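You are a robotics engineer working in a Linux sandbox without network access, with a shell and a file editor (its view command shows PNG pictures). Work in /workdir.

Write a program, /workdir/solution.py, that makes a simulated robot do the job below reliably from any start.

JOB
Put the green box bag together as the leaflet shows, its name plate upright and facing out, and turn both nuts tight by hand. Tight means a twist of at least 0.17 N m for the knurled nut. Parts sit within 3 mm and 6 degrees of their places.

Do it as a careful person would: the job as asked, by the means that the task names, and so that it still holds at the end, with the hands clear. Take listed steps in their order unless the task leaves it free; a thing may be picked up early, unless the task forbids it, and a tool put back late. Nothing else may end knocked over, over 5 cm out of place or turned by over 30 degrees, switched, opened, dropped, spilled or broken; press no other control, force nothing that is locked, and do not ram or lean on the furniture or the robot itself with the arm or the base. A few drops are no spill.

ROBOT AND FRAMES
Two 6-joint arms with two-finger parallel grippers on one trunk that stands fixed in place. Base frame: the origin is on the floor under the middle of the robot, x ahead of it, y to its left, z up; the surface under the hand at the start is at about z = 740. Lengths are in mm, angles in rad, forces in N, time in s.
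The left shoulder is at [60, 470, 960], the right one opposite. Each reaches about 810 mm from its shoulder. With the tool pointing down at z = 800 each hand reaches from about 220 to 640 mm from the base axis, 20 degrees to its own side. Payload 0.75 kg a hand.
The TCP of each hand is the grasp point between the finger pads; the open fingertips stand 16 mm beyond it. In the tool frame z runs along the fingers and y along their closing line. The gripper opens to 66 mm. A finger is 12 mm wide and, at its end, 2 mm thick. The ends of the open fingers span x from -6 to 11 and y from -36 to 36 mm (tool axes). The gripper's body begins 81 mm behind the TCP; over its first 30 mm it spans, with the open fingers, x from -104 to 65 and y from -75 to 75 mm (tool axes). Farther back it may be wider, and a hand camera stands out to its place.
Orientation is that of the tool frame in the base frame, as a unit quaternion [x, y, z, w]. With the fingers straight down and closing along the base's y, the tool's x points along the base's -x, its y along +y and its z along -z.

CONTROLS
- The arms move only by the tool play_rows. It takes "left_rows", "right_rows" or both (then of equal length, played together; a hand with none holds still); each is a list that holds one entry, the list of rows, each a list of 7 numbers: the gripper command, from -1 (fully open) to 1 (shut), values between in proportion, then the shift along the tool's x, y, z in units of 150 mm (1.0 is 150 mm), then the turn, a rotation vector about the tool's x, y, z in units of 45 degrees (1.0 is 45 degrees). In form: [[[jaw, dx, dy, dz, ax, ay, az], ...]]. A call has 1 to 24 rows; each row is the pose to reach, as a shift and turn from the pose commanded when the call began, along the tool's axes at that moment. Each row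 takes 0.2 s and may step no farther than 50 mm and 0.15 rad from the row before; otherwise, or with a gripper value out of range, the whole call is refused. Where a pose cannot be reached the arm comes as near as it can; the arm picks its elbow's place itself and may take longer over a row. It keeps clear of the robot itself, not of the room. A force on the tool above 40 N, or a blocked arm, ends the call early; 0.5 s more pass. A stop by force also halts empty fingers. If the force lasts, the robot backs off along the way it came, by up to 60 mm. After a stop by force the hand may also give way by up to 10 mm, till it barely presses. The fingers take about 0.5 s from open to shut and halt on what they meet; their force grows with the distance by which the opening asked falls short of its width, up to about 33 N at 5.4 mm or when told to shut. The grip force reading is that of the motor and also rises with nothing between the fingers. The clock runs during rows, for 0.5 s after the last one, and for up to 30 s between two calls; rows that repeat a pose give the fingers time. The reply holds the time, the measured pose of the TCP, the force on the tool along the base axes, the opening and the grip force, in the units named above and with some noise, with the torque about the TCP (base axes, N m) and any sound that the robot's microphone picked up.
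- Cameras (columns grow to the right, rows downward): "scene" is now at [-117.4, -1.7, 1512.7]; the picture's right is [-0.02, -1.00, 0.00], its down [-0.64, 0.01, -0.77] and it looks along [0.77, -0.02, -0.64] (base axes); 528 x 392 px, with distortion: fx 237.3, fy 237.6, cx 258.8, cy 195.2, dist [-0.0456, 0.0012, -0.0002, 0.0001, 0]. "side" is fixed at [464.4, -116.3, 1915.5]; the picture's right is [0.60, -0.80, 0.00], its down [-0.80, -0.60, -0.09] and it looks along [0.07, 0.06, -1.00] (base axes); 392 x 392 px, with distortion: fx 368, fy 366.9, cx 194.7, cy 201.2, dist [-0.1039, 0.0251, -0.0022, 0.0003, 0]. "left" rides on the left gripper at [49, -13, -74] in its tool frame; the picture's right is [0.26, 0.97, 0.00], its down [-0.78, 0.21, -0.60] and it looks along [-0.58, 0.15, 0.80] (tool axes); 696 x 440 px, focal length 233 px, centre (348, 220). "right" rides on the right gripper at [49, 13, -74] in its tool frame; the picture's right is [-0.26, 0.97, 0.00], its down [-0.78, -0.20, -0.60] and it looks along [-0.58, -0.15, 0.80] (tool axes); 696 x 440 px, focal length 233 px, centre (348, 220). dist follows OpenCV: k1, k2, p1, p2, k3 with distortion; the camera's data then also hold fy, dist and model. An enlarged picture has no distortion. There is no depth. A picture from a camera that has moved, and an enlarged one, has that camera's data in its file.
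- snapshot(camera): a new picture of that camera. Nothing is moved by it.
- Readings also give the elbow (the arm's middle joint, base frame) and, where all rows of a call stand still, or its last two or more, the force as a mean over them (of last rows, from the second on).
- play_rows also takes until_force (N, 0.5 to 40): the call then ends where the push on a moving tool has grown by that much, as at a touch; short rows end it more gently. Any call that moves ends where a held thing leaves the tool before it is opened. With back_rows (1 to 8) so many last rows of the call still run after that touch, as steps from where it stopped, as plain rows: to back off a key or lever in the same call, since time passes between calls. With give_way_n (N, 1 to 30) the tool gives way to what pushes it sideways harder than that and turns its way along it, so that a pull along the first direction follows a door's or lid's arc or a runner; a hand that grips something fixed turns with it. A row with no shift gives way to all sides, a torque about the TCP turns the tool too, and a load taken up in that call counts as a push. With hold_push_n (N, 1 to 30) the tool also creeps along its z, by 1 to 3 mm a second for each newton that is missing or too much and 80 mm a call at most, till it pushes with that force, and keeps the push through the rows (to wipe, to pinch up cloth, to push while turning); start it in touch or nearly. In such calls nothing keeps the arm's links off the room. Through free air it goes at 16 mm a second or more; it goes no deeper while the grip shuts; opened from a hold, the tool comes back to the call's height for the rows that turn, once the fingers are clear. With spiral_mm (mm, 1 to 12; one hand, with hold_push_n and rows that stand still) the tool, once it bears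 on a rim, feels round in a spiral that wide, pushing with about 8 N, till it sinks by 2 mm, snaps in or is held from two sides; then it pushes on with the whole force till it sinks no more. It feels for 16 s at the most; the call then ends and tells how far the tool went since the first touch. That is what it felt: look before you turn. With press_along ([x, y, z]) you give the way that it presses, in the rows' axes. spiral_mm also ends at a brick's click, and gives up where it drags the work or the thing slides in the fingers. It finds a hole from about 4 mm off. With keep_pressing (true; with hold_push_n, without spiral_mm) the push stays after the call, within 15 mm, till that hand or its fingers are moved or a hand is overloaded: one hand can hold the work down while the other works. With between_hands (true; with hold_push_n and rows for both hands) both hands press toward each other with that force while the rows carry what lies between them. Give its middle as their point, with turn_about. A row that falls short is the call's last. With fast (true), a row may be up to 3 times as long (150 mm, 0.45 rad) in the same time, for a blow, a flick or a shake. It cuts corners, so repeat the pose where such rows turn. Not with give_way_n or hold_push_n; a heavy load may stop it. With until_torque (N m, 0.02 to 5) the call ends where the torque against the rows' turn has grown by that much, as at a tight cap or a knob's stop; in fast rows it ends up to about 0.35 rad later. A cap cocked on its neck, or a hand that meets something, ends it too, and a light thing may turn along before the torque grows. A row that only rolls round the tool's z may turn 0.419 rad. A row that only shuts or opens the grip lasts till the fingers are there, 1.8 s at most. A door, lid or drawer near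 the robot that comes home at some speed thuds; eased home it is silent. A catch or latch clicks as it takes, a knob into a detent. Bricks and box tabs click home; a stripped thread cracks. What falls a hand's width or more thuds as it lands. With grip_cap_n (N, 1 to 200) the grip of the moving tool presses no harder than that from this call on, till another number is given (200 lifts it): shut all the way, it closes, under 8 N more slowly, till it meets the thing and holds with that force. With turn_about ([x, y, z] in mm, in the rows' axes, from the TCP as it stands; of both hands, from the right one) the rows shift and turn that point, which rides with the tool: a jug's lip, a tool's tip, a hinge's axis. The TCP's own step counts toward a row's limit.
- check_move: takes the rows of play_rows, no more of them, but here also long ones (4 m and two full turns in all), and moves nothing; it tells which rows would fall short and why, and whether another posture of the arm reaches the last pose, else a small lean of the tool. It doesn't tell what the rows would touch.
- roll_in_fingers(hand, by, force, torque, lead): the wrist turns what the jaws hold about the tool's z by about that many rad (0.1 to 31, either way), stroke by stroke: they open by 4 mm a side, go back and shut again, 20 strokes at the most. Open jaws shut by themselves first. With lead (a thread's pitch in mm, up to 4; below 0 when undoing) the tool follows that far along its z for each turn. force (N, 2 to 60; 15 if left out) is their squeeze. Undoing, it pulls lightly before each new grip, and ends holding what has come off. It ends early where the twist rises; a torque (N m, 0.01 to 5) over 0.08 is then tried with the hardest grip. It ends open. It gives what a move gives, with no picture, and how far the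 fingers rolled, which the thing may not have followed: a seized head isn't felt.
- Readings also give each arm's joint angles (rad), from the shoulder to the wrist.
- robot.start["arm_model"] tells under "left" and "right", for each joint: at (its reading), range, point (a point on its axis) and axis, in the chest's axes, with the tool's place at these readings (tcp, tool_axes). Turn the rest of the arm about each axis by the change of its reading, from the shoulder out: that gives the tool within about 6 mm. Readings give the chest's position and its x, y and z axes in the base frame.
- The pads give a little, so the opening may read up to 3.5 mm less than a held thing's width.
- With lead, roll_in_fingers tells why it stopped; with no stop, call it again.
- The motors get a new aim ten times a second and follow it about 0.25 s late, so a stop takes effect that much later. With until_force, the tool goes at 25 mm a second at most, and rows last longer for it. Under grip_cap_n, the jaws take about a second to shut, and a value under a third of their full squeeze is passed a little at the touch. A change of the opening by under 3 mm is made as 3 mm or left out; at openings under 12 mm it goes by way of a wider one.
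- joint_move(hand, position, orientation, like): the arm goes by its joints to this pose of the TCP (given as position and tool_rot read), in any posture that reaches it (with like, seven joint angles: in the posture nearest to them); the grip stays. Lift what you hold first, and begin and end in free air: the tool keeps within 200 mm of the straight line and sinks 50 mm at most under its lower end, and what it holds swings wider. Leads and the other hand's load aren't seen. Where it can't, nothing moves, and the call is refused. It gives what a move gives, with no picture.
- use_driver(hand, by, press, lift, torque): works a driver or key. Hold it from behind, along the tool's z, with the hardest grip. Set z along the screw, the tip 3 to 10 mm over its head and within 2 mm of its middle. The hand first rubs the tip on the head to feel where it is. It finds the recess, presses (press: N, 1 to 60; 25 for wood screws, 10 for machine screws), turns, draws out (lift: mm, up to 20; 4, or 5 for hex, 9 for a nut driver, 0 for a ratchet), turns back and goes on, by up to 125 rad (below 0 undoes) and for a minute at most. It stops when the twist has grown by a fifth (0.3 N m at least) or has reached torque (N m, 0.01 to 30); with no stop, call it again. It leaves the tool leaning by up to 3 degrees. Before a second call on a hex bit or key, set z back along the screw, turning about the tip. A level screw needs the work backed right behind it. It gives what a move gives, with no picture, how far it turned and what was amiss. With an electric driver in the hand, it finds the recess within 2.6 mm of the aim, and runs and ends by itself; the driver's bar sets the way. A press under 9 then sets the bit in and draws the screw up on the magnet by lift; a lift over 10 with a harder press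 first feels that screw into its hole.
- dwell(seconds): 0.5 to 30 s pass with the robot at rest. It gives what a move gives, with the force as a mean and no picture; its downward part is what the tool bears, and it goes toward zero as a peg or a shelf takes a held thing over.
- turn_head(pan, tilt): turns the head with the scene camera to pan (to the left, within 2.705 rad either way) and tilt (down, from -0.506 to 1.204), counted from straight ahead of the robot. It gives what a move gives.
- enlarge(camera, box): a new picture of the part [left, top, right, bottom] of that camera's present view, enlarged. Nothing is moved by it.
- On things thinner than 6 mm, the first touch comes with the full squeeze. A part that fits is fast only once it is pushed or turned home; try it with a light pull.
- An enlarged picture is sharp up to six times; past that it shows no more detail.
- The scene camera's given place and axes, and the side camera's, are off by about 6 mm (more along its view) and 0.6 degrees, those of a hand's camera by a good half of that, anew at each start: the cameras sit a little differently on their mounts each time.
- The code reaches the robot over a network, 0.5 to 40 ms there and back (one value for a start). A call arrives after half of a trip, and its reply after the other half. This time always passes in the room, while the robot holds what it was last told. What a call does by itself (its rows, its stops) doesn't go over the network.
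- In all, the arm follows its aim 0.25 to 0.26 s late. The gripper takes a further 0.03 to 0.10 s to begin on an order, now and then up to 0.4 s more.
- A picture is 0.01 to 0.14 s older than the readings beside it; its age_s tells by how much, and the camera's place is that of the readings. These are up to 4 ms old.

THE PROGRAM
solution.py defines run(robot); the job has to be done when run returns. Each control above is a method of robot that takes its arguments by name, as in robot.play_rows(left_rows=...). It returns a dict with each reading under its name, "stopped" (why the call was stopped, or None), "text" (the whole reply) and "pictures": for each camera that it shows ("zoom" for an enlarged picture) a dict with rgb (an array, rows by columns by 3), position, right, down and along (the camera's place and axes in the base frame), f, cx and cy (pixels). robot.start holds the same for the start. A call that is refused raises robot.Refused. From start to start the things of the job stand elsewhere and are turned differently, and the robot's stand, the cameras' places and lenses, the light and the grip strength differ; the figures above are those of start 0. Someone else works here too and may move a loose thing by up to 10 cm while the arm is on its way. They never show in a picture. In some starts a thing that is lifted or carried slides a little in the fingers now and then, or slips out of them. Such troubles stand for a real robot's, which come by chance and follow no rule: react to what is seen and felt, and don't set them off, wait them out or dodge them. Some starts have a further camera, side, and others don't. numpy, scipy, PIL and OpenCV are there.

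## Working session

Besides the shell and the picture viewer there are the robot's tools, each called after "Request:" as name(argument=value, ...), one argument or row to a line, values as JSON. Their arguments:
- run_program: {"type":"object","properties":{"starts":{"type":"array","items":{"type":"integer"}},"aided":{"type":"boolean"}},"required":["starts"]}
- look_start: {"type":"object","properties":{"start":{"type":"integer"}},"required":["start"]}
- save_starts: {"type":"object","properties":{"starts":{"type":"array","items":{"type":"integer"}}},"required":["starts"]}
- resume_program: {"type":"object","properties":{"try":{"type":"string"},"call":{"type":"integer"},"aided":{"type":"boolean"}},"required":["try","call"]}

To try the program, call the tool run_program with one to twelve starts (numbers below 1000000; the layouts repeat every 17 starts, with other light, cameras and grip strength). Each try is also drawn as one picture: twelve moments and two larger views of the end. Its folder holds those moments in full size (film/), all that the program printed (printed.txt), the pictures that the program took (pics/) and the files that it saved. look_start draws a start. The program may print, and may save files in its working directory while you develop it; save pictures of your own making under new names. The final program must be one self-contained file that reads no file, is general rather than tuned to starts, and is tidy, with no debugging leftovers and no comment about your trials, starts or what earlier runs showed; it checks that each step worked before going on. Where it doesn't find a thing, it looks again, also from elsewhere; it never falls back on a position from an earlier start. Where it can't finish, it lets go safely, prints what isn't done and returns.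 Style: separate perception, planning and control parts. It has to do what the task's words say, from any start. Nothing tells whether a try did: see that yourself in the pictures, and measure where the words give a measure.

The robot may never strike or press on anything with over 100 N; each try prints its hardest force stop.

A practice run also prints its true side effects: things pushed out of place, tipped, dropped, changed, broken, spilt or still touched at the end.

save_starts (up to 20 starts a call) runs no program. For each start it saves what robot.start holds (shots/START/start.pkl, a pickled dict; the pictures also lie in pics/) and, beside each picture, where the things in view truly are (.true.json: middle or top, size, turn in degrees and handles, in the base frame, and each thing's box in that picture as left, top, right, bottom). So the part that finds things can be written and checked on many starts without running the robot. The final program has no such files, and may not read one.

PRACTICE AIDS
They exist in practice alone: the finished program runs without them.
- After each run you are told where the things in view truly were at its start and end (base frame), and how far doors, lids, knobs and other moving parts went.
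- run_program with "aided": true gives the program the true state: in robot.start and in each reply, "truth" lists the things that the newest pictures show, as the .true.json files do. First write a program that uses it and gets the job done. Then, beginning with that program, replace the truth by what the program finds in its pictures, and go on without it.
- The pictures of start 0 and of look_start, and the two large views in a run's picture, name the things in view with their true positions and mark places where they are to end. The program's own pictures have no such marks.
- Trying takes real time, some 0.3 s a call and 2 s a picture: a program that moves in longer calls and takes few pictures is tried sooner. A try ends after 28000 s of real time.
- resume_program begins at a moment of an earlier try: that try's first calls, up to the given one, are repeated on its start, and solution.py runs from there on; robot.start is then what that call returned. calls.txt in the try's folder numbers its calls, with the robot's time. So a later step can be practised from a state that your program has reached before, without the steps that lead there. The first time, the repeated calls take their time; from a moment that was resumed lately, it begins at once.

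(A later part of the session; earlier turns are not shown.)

Request:
run_program(
  starts=[1,2,5,9,11,14],
)

```text
start 1: the program ran to its end; ended at 53 s after 36 calls; force stops 0; side effects: none; picture: runs/031_start1/film.png
truly, at the start (base frame, mm): bag lining middle [583.0, 114.0, 788.0], turned -83.0 degrees; divider middle [475.0, 372.0, 791.0], turned -100.0 degrees; divider middle [462.0, 305.0, 791.0], turned -100.0 degrees; mirror panel middle [449.0, 234.0, 790.0], turned -100.0 degrees; name plate middle [437.0, 167.0, 762.0], turned -100.0 degrees; bag rim middle [448.0, -338.0, 757.0], turned -90.0 degrees; bag handle middle [596.0, -385.0, 776.0], turned -54.0 degrees; leather washer middle [280.0, -220.0, 744.0], turned -94.0 degrees; leather washer middle [655.0, -176.0, 744.0], turned -83.0 degrees; knurled nut middle [329.0, 106.0, 751.0], turned -43.0 degrees; knurled nut middle [254.0, 134.0, 751.0], turned 4.0 degrees; box bag middle [466.0, -50.0, 807.0], turned -90.0 degrees; panel holder middle [456.0, 272.0, 752.0], turned -100.0 degrees; rim rest middle [448.0, -338.0, 747.0], turned -90.0 degrees
truly, at the end (base frame, mm): bag lining middle [583.0, 114.0, 788.0], turned -83.0 degrees; divider middle [475.0, 372.0, 791.0], turned -100.0 degrees; divider middle [462.0, 305.0, 791.0], turned -100.0 degrees; mirror panel middle [449.0, 234.0, 790.0], turned -100.0 degrees; name plate middle [437.0, 167.0, 762.0], turned -100.0 degrees; bag rim middle [448.0, -338.0, 757.0], turned -90.0 degrees; bag handle middle [596.0, -385.0, 776.0], turned -54.0 degrees; leather washer middle [280.0, -220.0, 744.0], turned -94.0 degrees; leather washer middle [655.0, -176.0, 744.0], turned -83.0 degrees; knurled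 nut middle [329.0, 106.0, 751.0], turned -43.0 degrees; knurled nut middle [254.0, 134.0, 751.0], turned 4.0 degrees
EXC IndexError('list index out of range') ['run:3083', 'run:2970', 'run:2959', 'persist_:3067', 'persist:2949', 'bring_bag:2835', 'locate:2775', 'review_table:1512', 'gone_:3023']

start 2: the program ran to its end; ended at 52 s after 36 calls; force stops 0; side effects: none; picture: runs/031_start2/film.png
truly, at the start (base frame, mm): bag lining middle [588.0, 159.0, 788.0], turned 85.0 degrees; divider middle [457.0, 359.0, 791.0], turned -93.0 degrees; divider middle [454.0, 291.0, 791.0], turned -93.0 degrees; mirror panel middle [451.0, 219.0, 790.0], turned -93.0 degrees; name plate middle [448.0, 151.0, 762.0], turned -93.0 degrees; bag rim middle [414.0, -318.0, 757.0], turned -67.0 degrees; bag handle middle [654.0, -138.0, 776.0], turned 94.0 degrees; leather washer middle [533.0, -350.0, 744.0], turned -54.0 degrees; leather washer middle [620.0, -328.0, 744.0], turned 160.0 degrees; knurled nut middle [383.0, -4.0, 751.0], turned -18.0 degrees; knurled nut middle [343.0, 99.0, 751.0], turned -4.0 degrees; box bag middle [466.0, -50.0, 807.0], turned -90.0 degrees; rim rest middle [414.0, -318.0, 747.0], turned -67.0 degrees; panel holder middle [453.0, 257.0, 752.0], turned -93.0 degrees
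truly, at the end (base frame, mm): bag lining middle [588.0, 159.0, 788.0], turned 85.0 degrees; divider middle [457.0, 359.0, 791.0], turned -93.0 degrees; divider middle [454.0, 291.0, 791.0], turned -93.0 degrees; mirror panel middle [451.0, 219.0, 790.0], turned -93.0 degrees; name plate middle [448.0, 151.0, 762.0], turned -93.0 degrees; bag rim middle [414.0, -318.0, 757.0], turned -67.0 degrees; bag handle middle [654.0, -138.0, 776.0], turned 94.0 degrees; leather washer middle [533.0, -350.0, 744.0], turned -54.0 degrees; leather washer middle [620.0, -328.0, 744.0], turned 160.0 degrees; knurled nut middle [383.0, -4.0, 751.0], turned -18.0 degrees; knurled nut middle [343.0, 99.0, 751.0], turned -4.0 degrees
EXC IndexError('list index out of range') ['run:3083', 'run:2970', 'run:2959', 'persist_:3067', 'persist:2949', 'bring_bag:2835', 'locate:2775', 'review_table:1512', 'gone_:3023']

start 5: the program ran to its end; ended at 52 s after 36 calls; force stops 0; side effects: none; picture: runs/031_start5/film.png
truly, at the start (base frame, mm): bag lining middle [608.0, 251.0, 788.0], turned 93.0 degrees; divider middle [469.0, 488.0, 791.0], turned -82.0 degrees; divider middle [478.0, 421.0, 791.0], turned -82.0 degrees; mirror panel middle [488.0, 350.0, 790.0], turned -82.0 degrees; name plate middle [497.0, 282.0, 762.0], turned -82.0 degrees; bag rim middle [485.0, -254.0, 757.0], turned -107.0 degrees; bag handle middle [618.0, -158.0, 776.0], turned -79.0 degrees; leather washer middle [685.0, -225.0, 744.0], turned -77.0 degrees; leather washer middle [557.0, -4.0, 744.0], turned -163.0 degrees; knurled nut middle [481.0, 215.0, 751.0], turned 162.0 degrees; knurled nut middle [328.0, 242.0, 751.0], turned -159.0 degrees; box bag middle [466.0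, 50.0, 807.0], turned -90.0 degrees; panel holder middle [483.0, 387.0, 752.0], turned -82.0 degrees
truly, at the end (base frame, mm): bag lining middle [608.0, 251.0, 788.0], turned 93.0 degrees; divider middle [469.0, 488.0, 791.0], turned -82.0 degrees; divider middle [478.0, 421.0, 791.0], turned -82.0 degrees; mirror panel middle [488.0, 350.0, 790.0], turned -82.0 degrees; name plate middle [497.0, 282.0, 762.0], turned -82.0 degrees; bag rim middle [485.0, -254.0, 757.0], turned -107.0 degrees; bag handle middle [618.0, -158.0, 776.0], turned -79.0 degrees; leather washer middle [685.0, -225.0, 744.0], turned -77.0 degrees; leather washer middle [557.0, -4.0, 744.0], turned -163.0 degrees; knurled nut middle [481.0, 215.0, 751.0], turned 162.0 degrees; knurled nut middle [328.0, 242.0, 751.0], turned -159.0 degrees
EXC IndexError('list index out of range') ['run:3083', 'run:2970', 'run:2959', 'persist_:3067', 'persist:2949', 'bring_bag:2835', 'locate:2775', 'review_table:1512', 'gone_:3023']

start 9: the program ran to its end; ended at 53 s after 36 calls; force stops 0; side effects: none; picture: runs/031_start9/film.png
truly, at the start (base frame, mm): bag lining middle [583.0, 89.0, 788.0], turned 88.0 degrees; divider middle [485.0, 336.0, 791.0], turned -86.0 degrees; divider middle [490.0, 268.0, 791.0], turned -86.0 degrees; mirror panel middle [495.0, 196.0, 790.0], turned -86.0 degrees; name plate middle [500.0, 128.0, 762.0], turned -86.0 degrees; bag rim middle [410.0, -346.0, 757.0], turned -98.0 degrees; bag handle middle [644.0, -423.0, 776.0], turned -163.0 degrees; leather washer middle [633.0, -89.0, 744.0], turned -86.0 degrees; leather washer middle [390.0, -173.0, 744.0], turned 104.0 degrees; knurled nut middle [333.0, 175.0, 751.0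], turned 145.0 degrees; knurled nut middle [419.0, 167.0, 751.0], turned 116.0 degrees; box bag middle [466.0, -100.0, 807.0], turned -90.0 degrees; rim rest middle [410.0, -346.0, 747.0], turned -98.0 degrees; panel holder middle [492.0, 234.0, 752.0], turned -86.0 degrees
truly, at the end (base frame, mm): bag lining middle [583.0, 89.0, 788.0], turned 88.0 degrees; divider middle [485.0, 336.0, 791.0], turned -86.0 degrees; divider middle [490.0, 268.0, 791.0], turned -86.0 degrees; mirror panel middle [495.0, 196.0, 790.0], turned -86.0 degrees; name plate middle [500.0, 128.0, 762.0], turned -86.0 degrees; bag rim middle [410.0, -346.0, 757.0], turned -98.0 degrees; bag handle middle [644.0, -423.0, 776.0], turned -163.0 degrees; leather washer middle [633.0, -89.0, 744.0], turned -86.0 degrees; leather washer middle [390.0, -173.0, 744.0], turned 104.0 degrees; knurled nut middle [333.0, 175.0, 751.0], turned 145.0 degrees; knurled nut middle [419.0, 167.0, 751.0], turned 116.0 degrees
EXC IndexError('list index out of range') ['run:3083', 'run:2970', 'run:2959', 'persist_:3067', 'persist:2949', 'bring_bag:2835', 'locate:2775', 'review_table:1512', 'gone_:3023']

start 11: the program ran to its end; ended at 51 s after 36 calls; force stops 0; side effects: none; picture: runs/031_start11/film.png
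truly, at the start (base frame, mm): bag lining middle [684.0, 226.0, 788.0], turned -148.0 degrees; divider middle [513.0, 377.0, 791.0], turned -82.0 degrees; divider middle [522.0, 309.0, 791.0], turned -82.0 degrees; mirror panel middle [531.0, 238.0, 790.0], turned -82.0 degrees; name plate middle [540.0, 170.0, 762.0], turned -82.0 degrees; bag rim middle [540.0, -338.0, 757.0], turned -96.0 degrees; bag handle middle [710.0, -345.0, 776.0], turned -108.0 degrees; leather washer middle [655.0, -116.0, 744.0], turned 101.0 degrees; leather washer middle [288.0, -291.0, 744.0], turned -151.0 degrees; knurled nut middle [332.0, 84.0, 751.0], turned 61.0 degrees; knurled nut middle [324.0, 281.0, 751.0], turned 122.0 degrees; panel holder middle [527.0, 276.0, 752.0], turned -82.0 degrees; box bag middle [516.0, -50.0, 807.0], turned -90.0 degrees; rim rest middle [540.0, -338.0, 747.0], turned -96.0 degrees
truly, at the end (base frame, mm): bag lining middle [684.0, 226.0, 788.0], turned -148.0 degrees; divider middle [513.0, 377.0, 791.0], turned -82.0 degrees; divider middle [522.0, 309.0, 791.0], turned -82.0 degrees; mirror panel middle [531.0, 238.0, 790.0], turned -82.0 degrees; name plate middle [540.0, 170.0, 762.0], turned -82.0 degrees; bag rim middle [540.0, -338.0, 757.0], turned -96.0 degrees; bag handle middle [710.0, -345.0, 776.0], turned -108.0 degrees; leather washer middle [655.0, -116.0, 744.0], turned 101.0 degrees; leather washer middle [288.0, -291.0, 744.0], turned -151.0 degrees; knurled nut middle [332.0, 84.0, 751.0], turned 61.0 degrees; knurled nut middle [324.0, 281.0, 751.0], turned 122.0 degrees
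EXC IndexError('list index out of range') ['run:3083', 'run:2970', 'run:2959', 'persist_:3067', 'persist:2949', 'bring_bag:2835', 'locate:2775', 'review_table:1512', 'gone_:3023']

start 14: the program ran to its end; ended at 52 s after 36 calls; force stops 0; side effects: none; picture: runs/031_start14/film.png
truly, at the start (base frame, mm): bag lining middle [671.0, 134.0, 788.0], turned -54.0 degrees; divider middle [620.0, 475.0, 791.0], turned -101.0 degrees; divider middle [607.0, 408.0, 791.0], turned -101.0 degrees; mirror panel middle [593.0, 337.0, 790.0], turned -101.0 degrees; name plate middle [580.0, 271.0, 762.0], turned -101.0 degrees; bag rim middle [665.0, -121.0, 757.0], turned -71.0 degrees; bag handle middle [493.0, -237.0, 776.0], turned 59.0 degrees; leather washer middle [427.0, -32.0, 744.0], turned 15.0 degrees; leather washer middle [327.0, -136.0, 744.0], turned -129.0 degrees; knurled nut middle [365.0, 130.0, 751.0], turned 74.0 degrees; knurled nut middle [434.0, 414.0, 751.0], turned -30.0 degrees; box bag middle [516.0, 50.0, 807.0], turned -90.0 degrees; rim rest middle [665.0, -121.0, 747.0], turned -71.0 degrees
truly, at the end (base frame, mm): bag lining middle [671.0, 134.0, 788.0], turned -54.0 degrees; divider middle [620.0, 475.0, 791.0], turned -101.0 degrees; divider middle [607.0, 408.0, 791.0], turned -101.0 degrees; mirror panel middle [593.0, 337.0, 790.0], turned -101.0 degrees; name plate middle [580.0, 271.0, 762.0], turned -101.0 degrees; bag rim middle [665.0, -121.0, 757.0], turned -71.0 degrees; bag handle middle [493.0, -237.0, 776.0], turned 59.0 degrees; leather washer middle [427.0, -32.0, 744.0], turned 15.0 degrees; leather washer middle [327.0, -136.0, 744.0], turned -129.0 degrees; knurled nut middle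 [365.0, 130.0, 751.0], turned 74.0 degrees; knurled nut middle [434.0, 414.0, 751.0], turned -30.0 degrees
EXC IndexError('list index out of range') ['run:3083', 'run:2970', 'run:2959', 'persist_:3067', 'persist:2949', 'bring_bag:2835', 'locate:2775', 'review_table:1512', 'gone_:3023']
```

```bash
cd /workdir && cat exp/devhook.py && cat exp/drops.py && cat mk.sh && wc -l src/*
```

```text
import pickle,time,sys,os,traceback
np.set_printoptions(precision=2,suppress=True,linewidth=160)
import builtins
_out=open('log.txt','w')
def print(*a,**k):
    builtins.print(*a,file=_out,flush=True)
    if str(a[0]).startswith(('EXC','Not done','Done','Setback')): builtins.print(*a)
LOG=[];MEAS=[];T0=time.time()
class Tap:
    def __init__(s,r): s._r=r;s.start=r.start;s.Refused=r.Refused;LOG.append(('start',{},r.start))
    def __getattr__(s,name):
        def f(**k):
            r=getattr(s._r,name)(**k);Tap.N+=1;LOG.append((name,k,r))
            if r.get('stopped'): print('  STOP',Tap.N,name,r['stopped'])
            t=r.get('text','')
            for l in t.split('\n'):
                if 'sound' in l.lower() or 'hear' in l.lower() or 'thud' in l or 'click' in l: print('  SOUND',Tap.N,l[:200])
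            return r
        return f
Tap.N=0
_measure=World.measure
def measure_(self,picture,name):
    before=self.snapshot();j=dict(self.joints);g=dict(self.gap);a=self.relative(picture.camera,name)
    share=_measure(self,picture,name);b=self.relative(picture.camera,name)
    d=step_between(np.eye(4),inverse(a)@b)*[1,1,1,57.3,57.3,57.3]
    if share is not None:
        MEAS.append(dict(call=Tap.N,name=name,share=share,before=before[:3]+(np.diag(before[3]).astype(np.float32),),after=self.snapshot()[:3],joints=j,gap=g,lw=float(self.shapes['lining'].high[1]*2)))
        print(f'   m{len(MEAS)-1} c{Tap.N} {picture.camera[:-7]} f{picture.f:.0f} {name} {share:.2f}',' '.join(f'{x:.1f}' for x in d))
    return share
World.measure=measure_
def _trace(cls,name,show=lambda s,a,r:''):
    fn=getattr(cls,name)
    def w(s,*a,**k):
        n=Tap.N;t=time.process_time()
        r=fn(s,*a,**k);print(f'{" " if cls is not Job else "== "}{name} c{n}-{Tap.N} {time.process_time()-t:.0f}s',show(s,a,r));return r
    setattr(cls,name,w)
_trace(Arm,'settle',lambda s,a,r:f"{r} miss {np.array(s.miss(*a[:3]))} sag {(s.sag*1000).round()}")
_trace(Hand,'take',lambda s,a,r:f"{a[0]} {s.name} lean {a[1].lean/DEG:.0f} gap {s.arm.gap} off {step_between(inverse(a[1].tool),s.world.relative(s.name,a[0]))*[1,1,1,57.3,57.3,57.3]}")
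for _n in ('set_down','press_on','steady_bag'): _trace(Hand,_n,lambda s,a,r:f"{s.name} F {s.link.last[s.name+'_ft_force']}")
_trace(Insertion,'_engage',lambda s,a,r:f"{r} height {s.height():.1f}")
_trace(Insertion,'_sinks_to',lambda s,a,r:f"{r} {np.array(s.arm.miss(a[0],s.hand.underside(),-UP))} Fz {s.hand.link.last[s.hand.name+'_ft_force'][2]}")
_trace(ThreadStart,'_takes',lambda s,a,r:f"{r} height {s.height():.1f}")
_trace(NutTurning,'_take_anew',lambda s,a,r:f"nut {s.world.local[s.nut][2,3]-125:.1f} in hand {s.world.relative(s.hand.name,s.nut)[:3,3]} gap {s.arm.gap} bag {s.world.place('bag')[:2,3]} {yaw_of(s.world.place('bag'))/DEG:.1f}")
_trace(NutTurning,'_turn_firmly',lambda s,a,r:f"in hand {s.world.relative(s.hand.name,s.nut)[:3,3]} gap {s.arm.gap} "+' '.join(f"{x*100:.0f}" for x in r))
_trace(Arm,'press',lambda s,a,r:f"{r} {s.link.last[s.hand+'_ft_force']} q-c {((s.world.joints[s.hand]-s.command)*1000).round()}")
_trace(Job,'_height_in_bag',lambda s,a,r:f"{a[1]} {r if r is None else round(r,1)}")
_score=Overview.score;SC=[]
def score_(s,b): r=_score(s,b);SC.append(r);return r
Overview.score=score_
_gone=Eyes._gone
def gone_(s,p,n): r=_gone(s,p,n);SC[-1]=f"{n[:2]}{SC[-1]*100:.0f}";return r
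Eyes._gone=gone_
def _sc(s,a,r):
    t=' '.join(SC);SC.clear();return t+f" unknown {[n for n in THINGS if not s.world.knows(n)]}"
_trace(Eyes,'review_table',_sc)
for _n in ('survey','bring_bag','fit','tighten'): _trace(Job,_n,lambda s,a,r:f"{a} t={time.time()-T0:.0f} clock {s.link.last.get('clock')} "+(str(step_between(SEATS[a[0]],s.world.relative('bag',a[0]))*[1,1,1,57.3,57.3,57.3]) if a else ''))
def _pl(T): return f"{T[:3,3].round()} tilt {tilt_of(T)/DEG:.0f} yaw {yaw_of(T)/DEG:.0f}"
def _cy(c): return f"{c.hand} lean {c.grip.lean/DEG:.0f} pinch {c.grip.pinch.frame[:3,3]} w{c.grip.width} cost {c.cost:.1f} goal {_pl(c.goal)}" if c.hand else 'NONE'
_trace(Eyes,'likely_spots',lambda s,a,r:f"{a[0]} near {s.world.last_place[a[0]][:3,3].round()} {r.round().tolist()}")
FG=[];_fg=Eyes._fit_guess
def fg_(s,n,p):
    global print
    pr=print;print=lambda *a,**k:None;k=len(MEAS);r=_fg(s,n,p);print=pr;del MEAS[k:];FG.append((sum(r),r[0],s.world.place(n)));return r
Eyes._fit_guess=fg_
def _id(s,a,r):
    t=' | '.join(f"m{m:.2f} e{e:.2f} t{tilt_of(T)/DEG:.0f}" for m,e,T in sorted(FG,key=lambda o:-o[0])[:3]);FG.clear()
    w=s.world;IDS.append(dict(call=Tap.N,name=a[0],ok=r,snap=w.snapshot(),last=w.last_place[a[0]],pics=[(p.call,p.readings) for p in a[1]]))
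    return f"{a[0]} {r} {_pl(w.place(a[0])) if r else ''} unread {s.unread} {t}"
IDS=[];_trace(Eyes,'identify',_id)
_picture=Eyes.picture
def picture_(s,*a,**k): p=_picture(s,*a,**k);p.call=Tap.N;return p
Eyes.picture=picture_
_trace(Planner,'relay',lambda s,a,r:f"{s.name} picks {len(a[0])} {_cy(r)}")
_trace(Planner,'anywhere',lambda s,a,r:f"{s.name} {_cy(r)}")
_trace(Job,'_seating',lambda s,a,r:f"{_cy(r)[:60]} slip {a[0].slip()[0]:.1f} {a[0].slip()[1]/DEG:.1f}")
for _n,_f in list(READERS.items()):
    def _w(p,w,n,f=_f):
        r=f(p,w,n)
        if r[0] is not None: print('  READ',n,p.camera,'c',getattr(p,'call',0),[k for k,F in enumerate(kind_of(n).flips) if np.allclose(F,r[0])],r[1])
        return r
    READERS[_n]=_w
PLAY=[];_play=Arm._play
def play_(s,commands,**k):
    q0=s.world.joints[s.hand];c0=s.command
    try: _play(s,commands,**k)
    finally: PLAY.append(dict(call=Tap.N,hand=s.hand,q0=q0,c0=c0,commands=np.array(commands),q=s.world.joints[s.hand],side=s.side.copy(),sag=s.sag.copy(),by=sys._getframe(1).f_code.co_name,load=s.world.riding_on(s.hand)))
Arm._play=play_
STATES=[];RESUME=None
_persist=Job.persist
def persist_(job,step,*a):
    w=job.world
    if a and not any(x.part for x in job.hands.values()): STATES.append(dict(call=Tap.N,tag=('' if step==job.fit else 'tighten ')+a[0],snap=w.snapshot(),joints=dict(w.joints),gap=dict(w.gap),
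        sets=(set(w.missed),set(w.upset),set(job.eyes.unread),dict(w.last_place)),arms={h:(x.arm.command,x.arm.opening,x.arm.sag,x.arm.side) for h,x in job.hands.items()},
        whole={c:{k:v for k,v in p.__dict__.items() if k!='smooth'} for c,p in job.eyes.whole.items()}))
    return _persist(job,step,*a)
Job.persist=persist_
def resumed(robot):
    S=RESUME;Tap.N=S['call'];LOG.extend([('none',{},{})]*S['call'])
    job=Job.__new__(Job);w=job.world=World(np.eye(4));w.restore(S['snap']);w.joints=dict(S['joints']);w.gap=dict(S['gap'])
    job.link=Link(robot,w);e=job.eyes=Eyes.__new__(Eyes);e.link,e.world,e.whole=job.link,w,{}
    for c,d in S['whole'].items(): e.whole[c]=Picture.__new__(Picture);e.whole[c].__dict__.update(d)
    job.hands={h:Hand(job.link,w,e,h) for h in HANDS}
    for h,x in job.hands.items(): x.arm.command,x.arm.opening,x.arm.sag,x.arm.side=S['arms'][h]
    names=list(SEATS);job.failed_grips=[];job.insertions=0;job.finder=Finder(w,e,job.hands)
    w.missed,w.upset,e.unread,w.last_place=S.get('sets',(set(),set(),{'plate'},w.last_place))
    steps=[(job.fit,n,n) for n in names]+[(job.tighten,n,'tighten '+n) for n in NUTS];tags=[x[2] for x in steps]
    for f,n,_ in steps[tags.index(S['tag']):tags.index(S['until'])+1]:
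        if not job.persist(f,n): print('Not done:',n);break
_run=run
def run(robot):
    try: (resumed if RESUME else _run)(Tap(robot))
    except Exception as e: print("EXC",repr(e),[f"{f.name}:{f.lineno}" for f in traceback.extract_tb(e.__traceback__) if f.name!="w"])
    finally:
        for _,_,r in LOG:
            for p in (r.get('pictures') or {}).values(): p.pop('rgb',None)
        pickle.dump(dict(log=LOG,meas=MEAS,play=PLAY,states=STATES,ids=IDS),open('dev.pkl','wb'))

import random
DROPS=dict.fromkeys(SEATS,1)
_travel=Arm.travel
def travel_(arm,goal):
    held=[n for n in arm.world.riding_on(arm.hand) if DROPS.get(n) and arm.world.parent[n]==arm.hand]
    if not held or sys._getframe(1).f_code.co_name!='run': return _travel(arm,goal)
    n=held[0];DROPS[n]-=1;rng=random.Random(int(abs(arm.link.robot.start['right_position'][0])*1000)+len(n)*7+ord(n[-1])+DROPS[n])
    cmds=arm._commands(arm._paced(Surroundings(arm.world,arm.hand).route(goal,arm.gap),30))
    k=max(1,int(rng.uniform(0,0.85)*len(cmds)));first=max(0,k-12)
    if first: arm._play(cmds[:first])
    part=cmds[first:k+1];rows=arm._rows(part);jaw=1-2*min(arm.gap+9,WIDEST)/WIDEST
    for r in rows[arm.hand+'_rows'][0][k-1-first:]: r[0]=jaw
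    rows[arm.hand+'_rows'][0]+=[list(rows[arm.hand+'_rows'][0][-1]) for _ in range(3)]
    arm.link.call('play_rows',**rows);arm.command=part[-1]
    print('DROP',n,f'{k}/{len(cmds)}',_pl(raised(arm.world.place(n),-TABLE)))
    raise Setback('dropped on purpose: '+n)
Arm.travel=travel_
#!/bin/bash
# mk.sh LASTLETTER extra files...
u=$1; shift
fs=$(for f in src/*.py; do b=$(basename $f); [[ "${b:0:1}" < "$u" || "${b:0:1}" == "$u" ]] && echo $f; done)
cat $fs "$@" > solution.py; python3 -m py_compile solution.py
   102 src/a_geometry.py
   178 src/b_shapes.py
   240 src/c_parts.py
   105 src/d_robot.py
   150 src/e_edges.py
   265 src/f_world.py
   353 src/g_search.py
   192 src/h_eyes.py
   141 src/i_planning.py
   312 src/j_plans.py
   210 src/k_control.py
   412 src/l_hands.py
   310 src/m_job.py
  2970 total
```

```bash
cd /workdir && cat src/m_job.py
```

```text
# =============================================================================
# The job: finding things
# =============================================================================

VIEWS = (((300, 230, 1040), -35), ((420, 300, 1020), -85), ((330, 90, 1020), 10))


class Finder:
    """Looks for things with all the cameras."""

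    def __init__(self, world, eyes, hands):
        self.world, self.eyes, self.hands = world, eyes, hands

    def look_round(self, wanted=None):
        """Looks at the table from above with each free hand, until a wanted thing is found; returns the pictures."""
        pictures = []
        for hand in (hand for hand in self.hands.values() if not hand.part):
            side = SIDE[hand.name]
            for place, yaw in VIEWS:
                if not (wanted and self.world.knows(wanted)):
                    hand.arm.travel(pose(np.multiply(place, (1, side, 1)), pointing_down(side * yaw * DEG, 10 * DEG)))
                    pictures.append(self.eyes.look_about(hand.name))
            hand.park()
        return pictures

    def _add_view(self, pictures, point, radius, height):
        """Adds a hand camera's picture of what lies round a point, from a side that the pictures don't have yet."""
        sights = []
        for picture in pictures:
            with self.world.as_in(picture):
                sights.append(unit(self.world.place(picture.camera)[:3, 3] - point))
        hand, tool = viewing_pose(self.world, point, radius, height, sights)
        if hand:
            self.hands[hand].arm.travel(tool)
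            pictures.append(self.eyes.picture(hand, np.vstack([circle(*point[:2], z, radius) for z in (TABLE, point[2] + 20)])))
            self.hands[hand].park()

    def _overviews(self, name):
        """Pictures of where a part may have fallen, and then of the whole table."""
        near = np.r_[np.clip(apply(self.world.last_place[name], kind_of(name).shape.middle)[:2], *WORK_AREA), TABLE]
        pictures = [self.eyes.picture("scene", circle(*near, 170), 0)]
        for _ in range(2):
            self._add_view(pictures, near, 140, 210)
        yield pictures
        yield self.eyes.table_pictures() + self.look_round()

    def _search(self, name):
        """Takes close looks at the spots where a part seems to be, until it is made out."""
        shape = kind_of(name).shape
        radius = norm(shape.high - shape.low) / 2
        for overview in self._overviews(name):
            spots = self.eyes.likely_spots(name, overview)
            close = [[self.eyes.picture("scene", circle(*spot, radius), 15)] for spot in spots]
            for count, least in ((3, 0.78), (4, 0.7)):
                for spot, pictures in zip(spots, close):
                    for _ in range(count - len(pictures)):
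                        self._add_view(pictures, spot, radius + 12, 55 + 1.3 * radius)
                    if self.eyes.identify(name, pictures, least):
                        return

    def _note_if_seated(self, name):
        """A part that was let go over its seat may have dropped into it."""
        world = self.world
        offs = [inverse(seat_of(world, name) @ turned) @ world.place(name) for turned in ways_round(name)]
        off = min(offs, key=lambda one: abs(yaw_of(one)))
        depth = fit_of(name).entry - off[2, 3]
        if norm(off[:2, 3]) < 3 and max(tilt_of(off), abs(yaw_of(off)) / 3) < 6 * DEG and depth > (1 if name in NUTS else 5):
            world.put(name, raised(SEATS[name], max(off[2, 3], 0)), spread(0.7, 1.5, 0.7, 0.5), "bag")

    def find(self, name):
        """Makes sure that a thing's place is known."""
        world = self.world
        if not world.knows(name) and name not in world.upset:
            self.look_round(name)
        if not world.knows(name):
            self._search(name)
            if not world.knows(name):
                raise Setback(f"the {name} isn't found")
            if name in SEATS and all(world.knows(host) for host in fit_of(name).hosts):
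                self._note_if_seated(name)


# =============================================================================
# The job: its steps
# =============================================================================

ATTEMPTS = 10


class Job:
    def __init__(self, robot):
        self.world = World(np.eye(4))
        self.link = Link(robot, self.world)
        self.link.call("turn_head", pan=0.0, tilt=0.8)
        scene = self.link.call("snapshot", camera="scene")["pictures"]["scene"]
        self.eyes = Eyes(self.link, self.world, dict(robot.start["pictures"], scene=scene))
        self.world.put("scene camera", self.eyes.whole["scene"].given, spread(6, 6, 0.6, 0.6))
        self.hands = {name: Hand(self.link, self.world, self.eyes, name) for name in HANDS}
        self.finder = Finder(self.world, self.eyes, self.hands)
        self.failed_grips, self.insertions = [], 0

    def survey(self):
        for hand in self.hands.values():
            hand.arm.jump(HOME[hand.name])
        self.eyes.review_table()
        self.finder.look_round()

    def locate(self, name):
        """Brings the table up to date, and makes sure of the bag and of one part. Of two loose twins, the one on the
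        left is the first."""
        world, twin = self.world, name.replace("1", "2")
        if not (self._holder_of(name) and world.knows("bag")):
            self.eyes.review_table()
        self.finder.find("bag")
        self.finder.find(name)
        if name != twin and all(world.knows(one) and world.parent[one] is None for one in (name, twin)):
            if world.place(name)[1, 3] < world.place(twin)[1, 3]:
                world.swap(name, twin)

    # --- moving things --------------------------------------------------------------------------------------

    def _holder_of(self, name):
        return next((hand for hand in self.hands.values() if hand.part == name), None)

    def _planner(self, name):
        """A grip that has failed twice isn't tried again."""
        return Planner(self.world, name, [one for one in self.failed_grips if self.failed_grips.count(one) > 1])

    def _picks(self, planner):
        """The ways to have a part in hand: as it is held, or as it can be taken."""
        hand = self._holder_of(planner.name)
        if not hand:
            return planner.picks(self.world.place(planner.name))
        hand.grip = hand.present_grip()
        return [Carry(0.0, hand.name, hand.grip)]

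    def _take(self, name, carry):
        if not carry.hand:
            raise Setback(f"no way is found to move the {name}")
        hand = self.hands[carry.hand]
        if not hand.part:
            self.failed_grips.append((carry.hand, carry.grip))
            hand.take(name, carry.grip)
            self.failed_grips, self.insertions = [], 0
        return hand

    def _move(self, name, carry):
        hand = self._take(name, carry)
        hand.set_down(carry.goal)
        hand.park()

    def _put_aside(self, name):
        """Moves a part to a free place; if it can be, to one from which it gets to its seat."""
        planner, saved = self._planner(name), self.world.snapshot()
        picks = self._picks(planner)
        if self._bag_is_to_move():
            self.world.put("bag", WORK_PLACE, np.zeros(6))
        carry = planner.relay(picks)
        self.world.restore(saved)
        self._move(name, carry if carry.hand else planner.anywhere(picks))

    def _bag_is_to_move(self):
        """Once the rim is on, the bag has no wall left to take it by."""
        off = step_between(self.world.place("bag"), WORK_PLACE)
        return (norm(off[:3]) > 35 or norm(off[3:]) > 12 * DEG) and not self.world.in_bag("rim")

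    def bring_bag(self):
        """Clears the work place, and sets the bag there."""
        world = self.world
        for _ in range(len(THINGS)):
            held = next((hand.part for hand in self.hands.values() if hand.part), None)
            for name in {held or "bag", *world.upset}:
                self.locate(name)
            if not held and not self._bag_is_to_move():
                return
            in_the_way = [name for name in world.things()
                          if name in SEATS and not world.in_bag(name) and in_work_place(name, world.place(name))]
            name = held or (*in_the_way, "bag")[0]
            if name == "bag":
                planner = self._planner(name)
                self._move(name, planner.to_place(self._picks(planner), WORK_PLACE))
            else:
                self._put_aside(name)
        raise Setback("the bag doesn't get to the work place")

    def _seating(self, hand):
        """How the part that a hand holds can go to its seat, as it lies in the fingers now."""
        planner, (slid, swung), planned = self._planner(hand.part), hand.slip(), hand.grip
        carry = planner.seating(hand.name, hand.present_grip())
        if not carry.hand and slid < 3 and swung < 4 * DEG:
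            carry = planner.seating(hand.name, planned)
        return carry if hand.holds(planned) and self.insertions < 3 else Carry()

    def bring_in(self, name):
        """Takes a part and puts it in, if need be by way of other places on the table."""
        for _ in range(6):
            hand = self._holder_of(name)
            if not hand:
                carry = self._planner(name).to_seat(self.world.place(name))
                hand = self._take(name, carry) if carry.hand else None
            carry = self._seating(hand) if hand else Carry()
            if carry.hand:
                hand.grip, self.insertions = carry.grip, self.insertions + 1
                (ThreadStart if name in NUTS else Insertion)(hand, carry.goal).run()
                return hand
            self._put_aside(name)
            self.locate(name)
        raise Setback(f"the {name} can't be taken in a way that gets it to its place")

    def clear_hands(self):
        for hand in self.hands.values():
            hand.back_off()

    # --- the steps ------------------------------------------------------------------------------------------

    def _height_in_bag(self, name, camera):
        """How far above its seat a camera shows a part, or None if it doesn't show it there."""
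        seen = self.eyes.look(camera, ["bag", name], None if camera == "scene" else self.eyes.outline([name]))
        return self.world.local[name][2, 3] - SEATS[name][2, 3] if name in seen else None

    def check_seated(self, name, hand):
        """Makes sure that a part is down in its seat, and presses it there if it sticks."""
        world = self.world
        for presses in range(3):
            if presses:
                hand.press_on(name, [fit_of(name).top], 12.0)
                world.put(name, SEATS[name], spread(0.7, 1.5, 0.7, 0.5), "bag")
                hand.withdraw(name)
            near = None if hand.at_home() else self._height_in_bag(name, hand.name)
            hand.park()
            height = self._height_in_bag(name, "scene")
            if height is None and near is None:
                world.shake(name, spread(0.5, 9, 2, 0))
                height = self._height_in_bag(name, "scene")
            height = near if height is None else height
            if height is None:
                world.miss(name)
                raise Setback(f"the {name} isn't seen in its place")
            if min(norm(step_between(SEATS[name] @ way, world.local[name])[3:]) for way in ways_round(name)) > 45 * DEG:
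                break
            if height < 2.8:
                return
        world.attach(name, None)
        raise Setback(f"the {name} doesn't sit as it should")

    def _nearer_hand(self, name):
        return self.hands["left" if seat_of(self.world, name)[1, 3] > 0 else "right"]

    def fit(self, name):
        self.locate(name)
        if self._bag_is_to_move():
            self.bring_bag()
        hand = self._nearer_hand(name) if self.world.in_bag(name) else self.bring_in(name)
        if name in NUTS:
            NutTurning(hand, name).run_down()
            hand.park()
        else:
            self.check_seated(name, hand)

    def tighten(self, nut):
        """One hand turns the nut, while the other keeps the bag from turning along."""
        self.locate(nut)
        if not self.world.in_bag(nut):
            self.fit(nut)
        hand = self._nearer_hand(nut)
        helper, turning = self.hands[other(hand.name)], NutTurning(hand, nut)
        turning.come()
        helper.steady_bag(nut)
        turning.tighten()
        helper.arm.open_to(WIDEST)
        helper.withdraw("handle")
        self.clear_hands()

    def let_go(self):
        """Leaves nothing in the hands."""
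        for hand in self.hands.values():
            if hand.part:
                planner = self._planner(hand.part)
                self._move(hand.part, planner.anywhere(self._picks(planner)))

    def persist(self, step, *arguments):
        """Tries a step until it works; tells whether it did."""
        for attempt in range(ATTEMPTS):
            try:
                if attempt:
                    self.clear_hands()
                step(*arguments)
                return True
            except Setback as setback:
                print(f"Setback: {setback}")
        return False

    def run(self):
        steps = [("look over the table", self.survey), ("bring the bag within reach", self.bring_bag),
                 *((f"fit the {name}", self.fit, name) for name in SEATS),
                 *((f"tighten the {nut}", self.tighten, nut) for nut in NUTS)]
        while steps and self.persist(*steps[0][1:]):
            del steps[0]
        if steps:
            self.persist(self.let_go)
            self.persist(self.clear_hands)
            print("Not done: " + ", ".join(step[0] for step in steps))
        else:
            print("Done: the bag is put together, and both nuts are tight")


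def run(robot):
    Job(robot).run()
```

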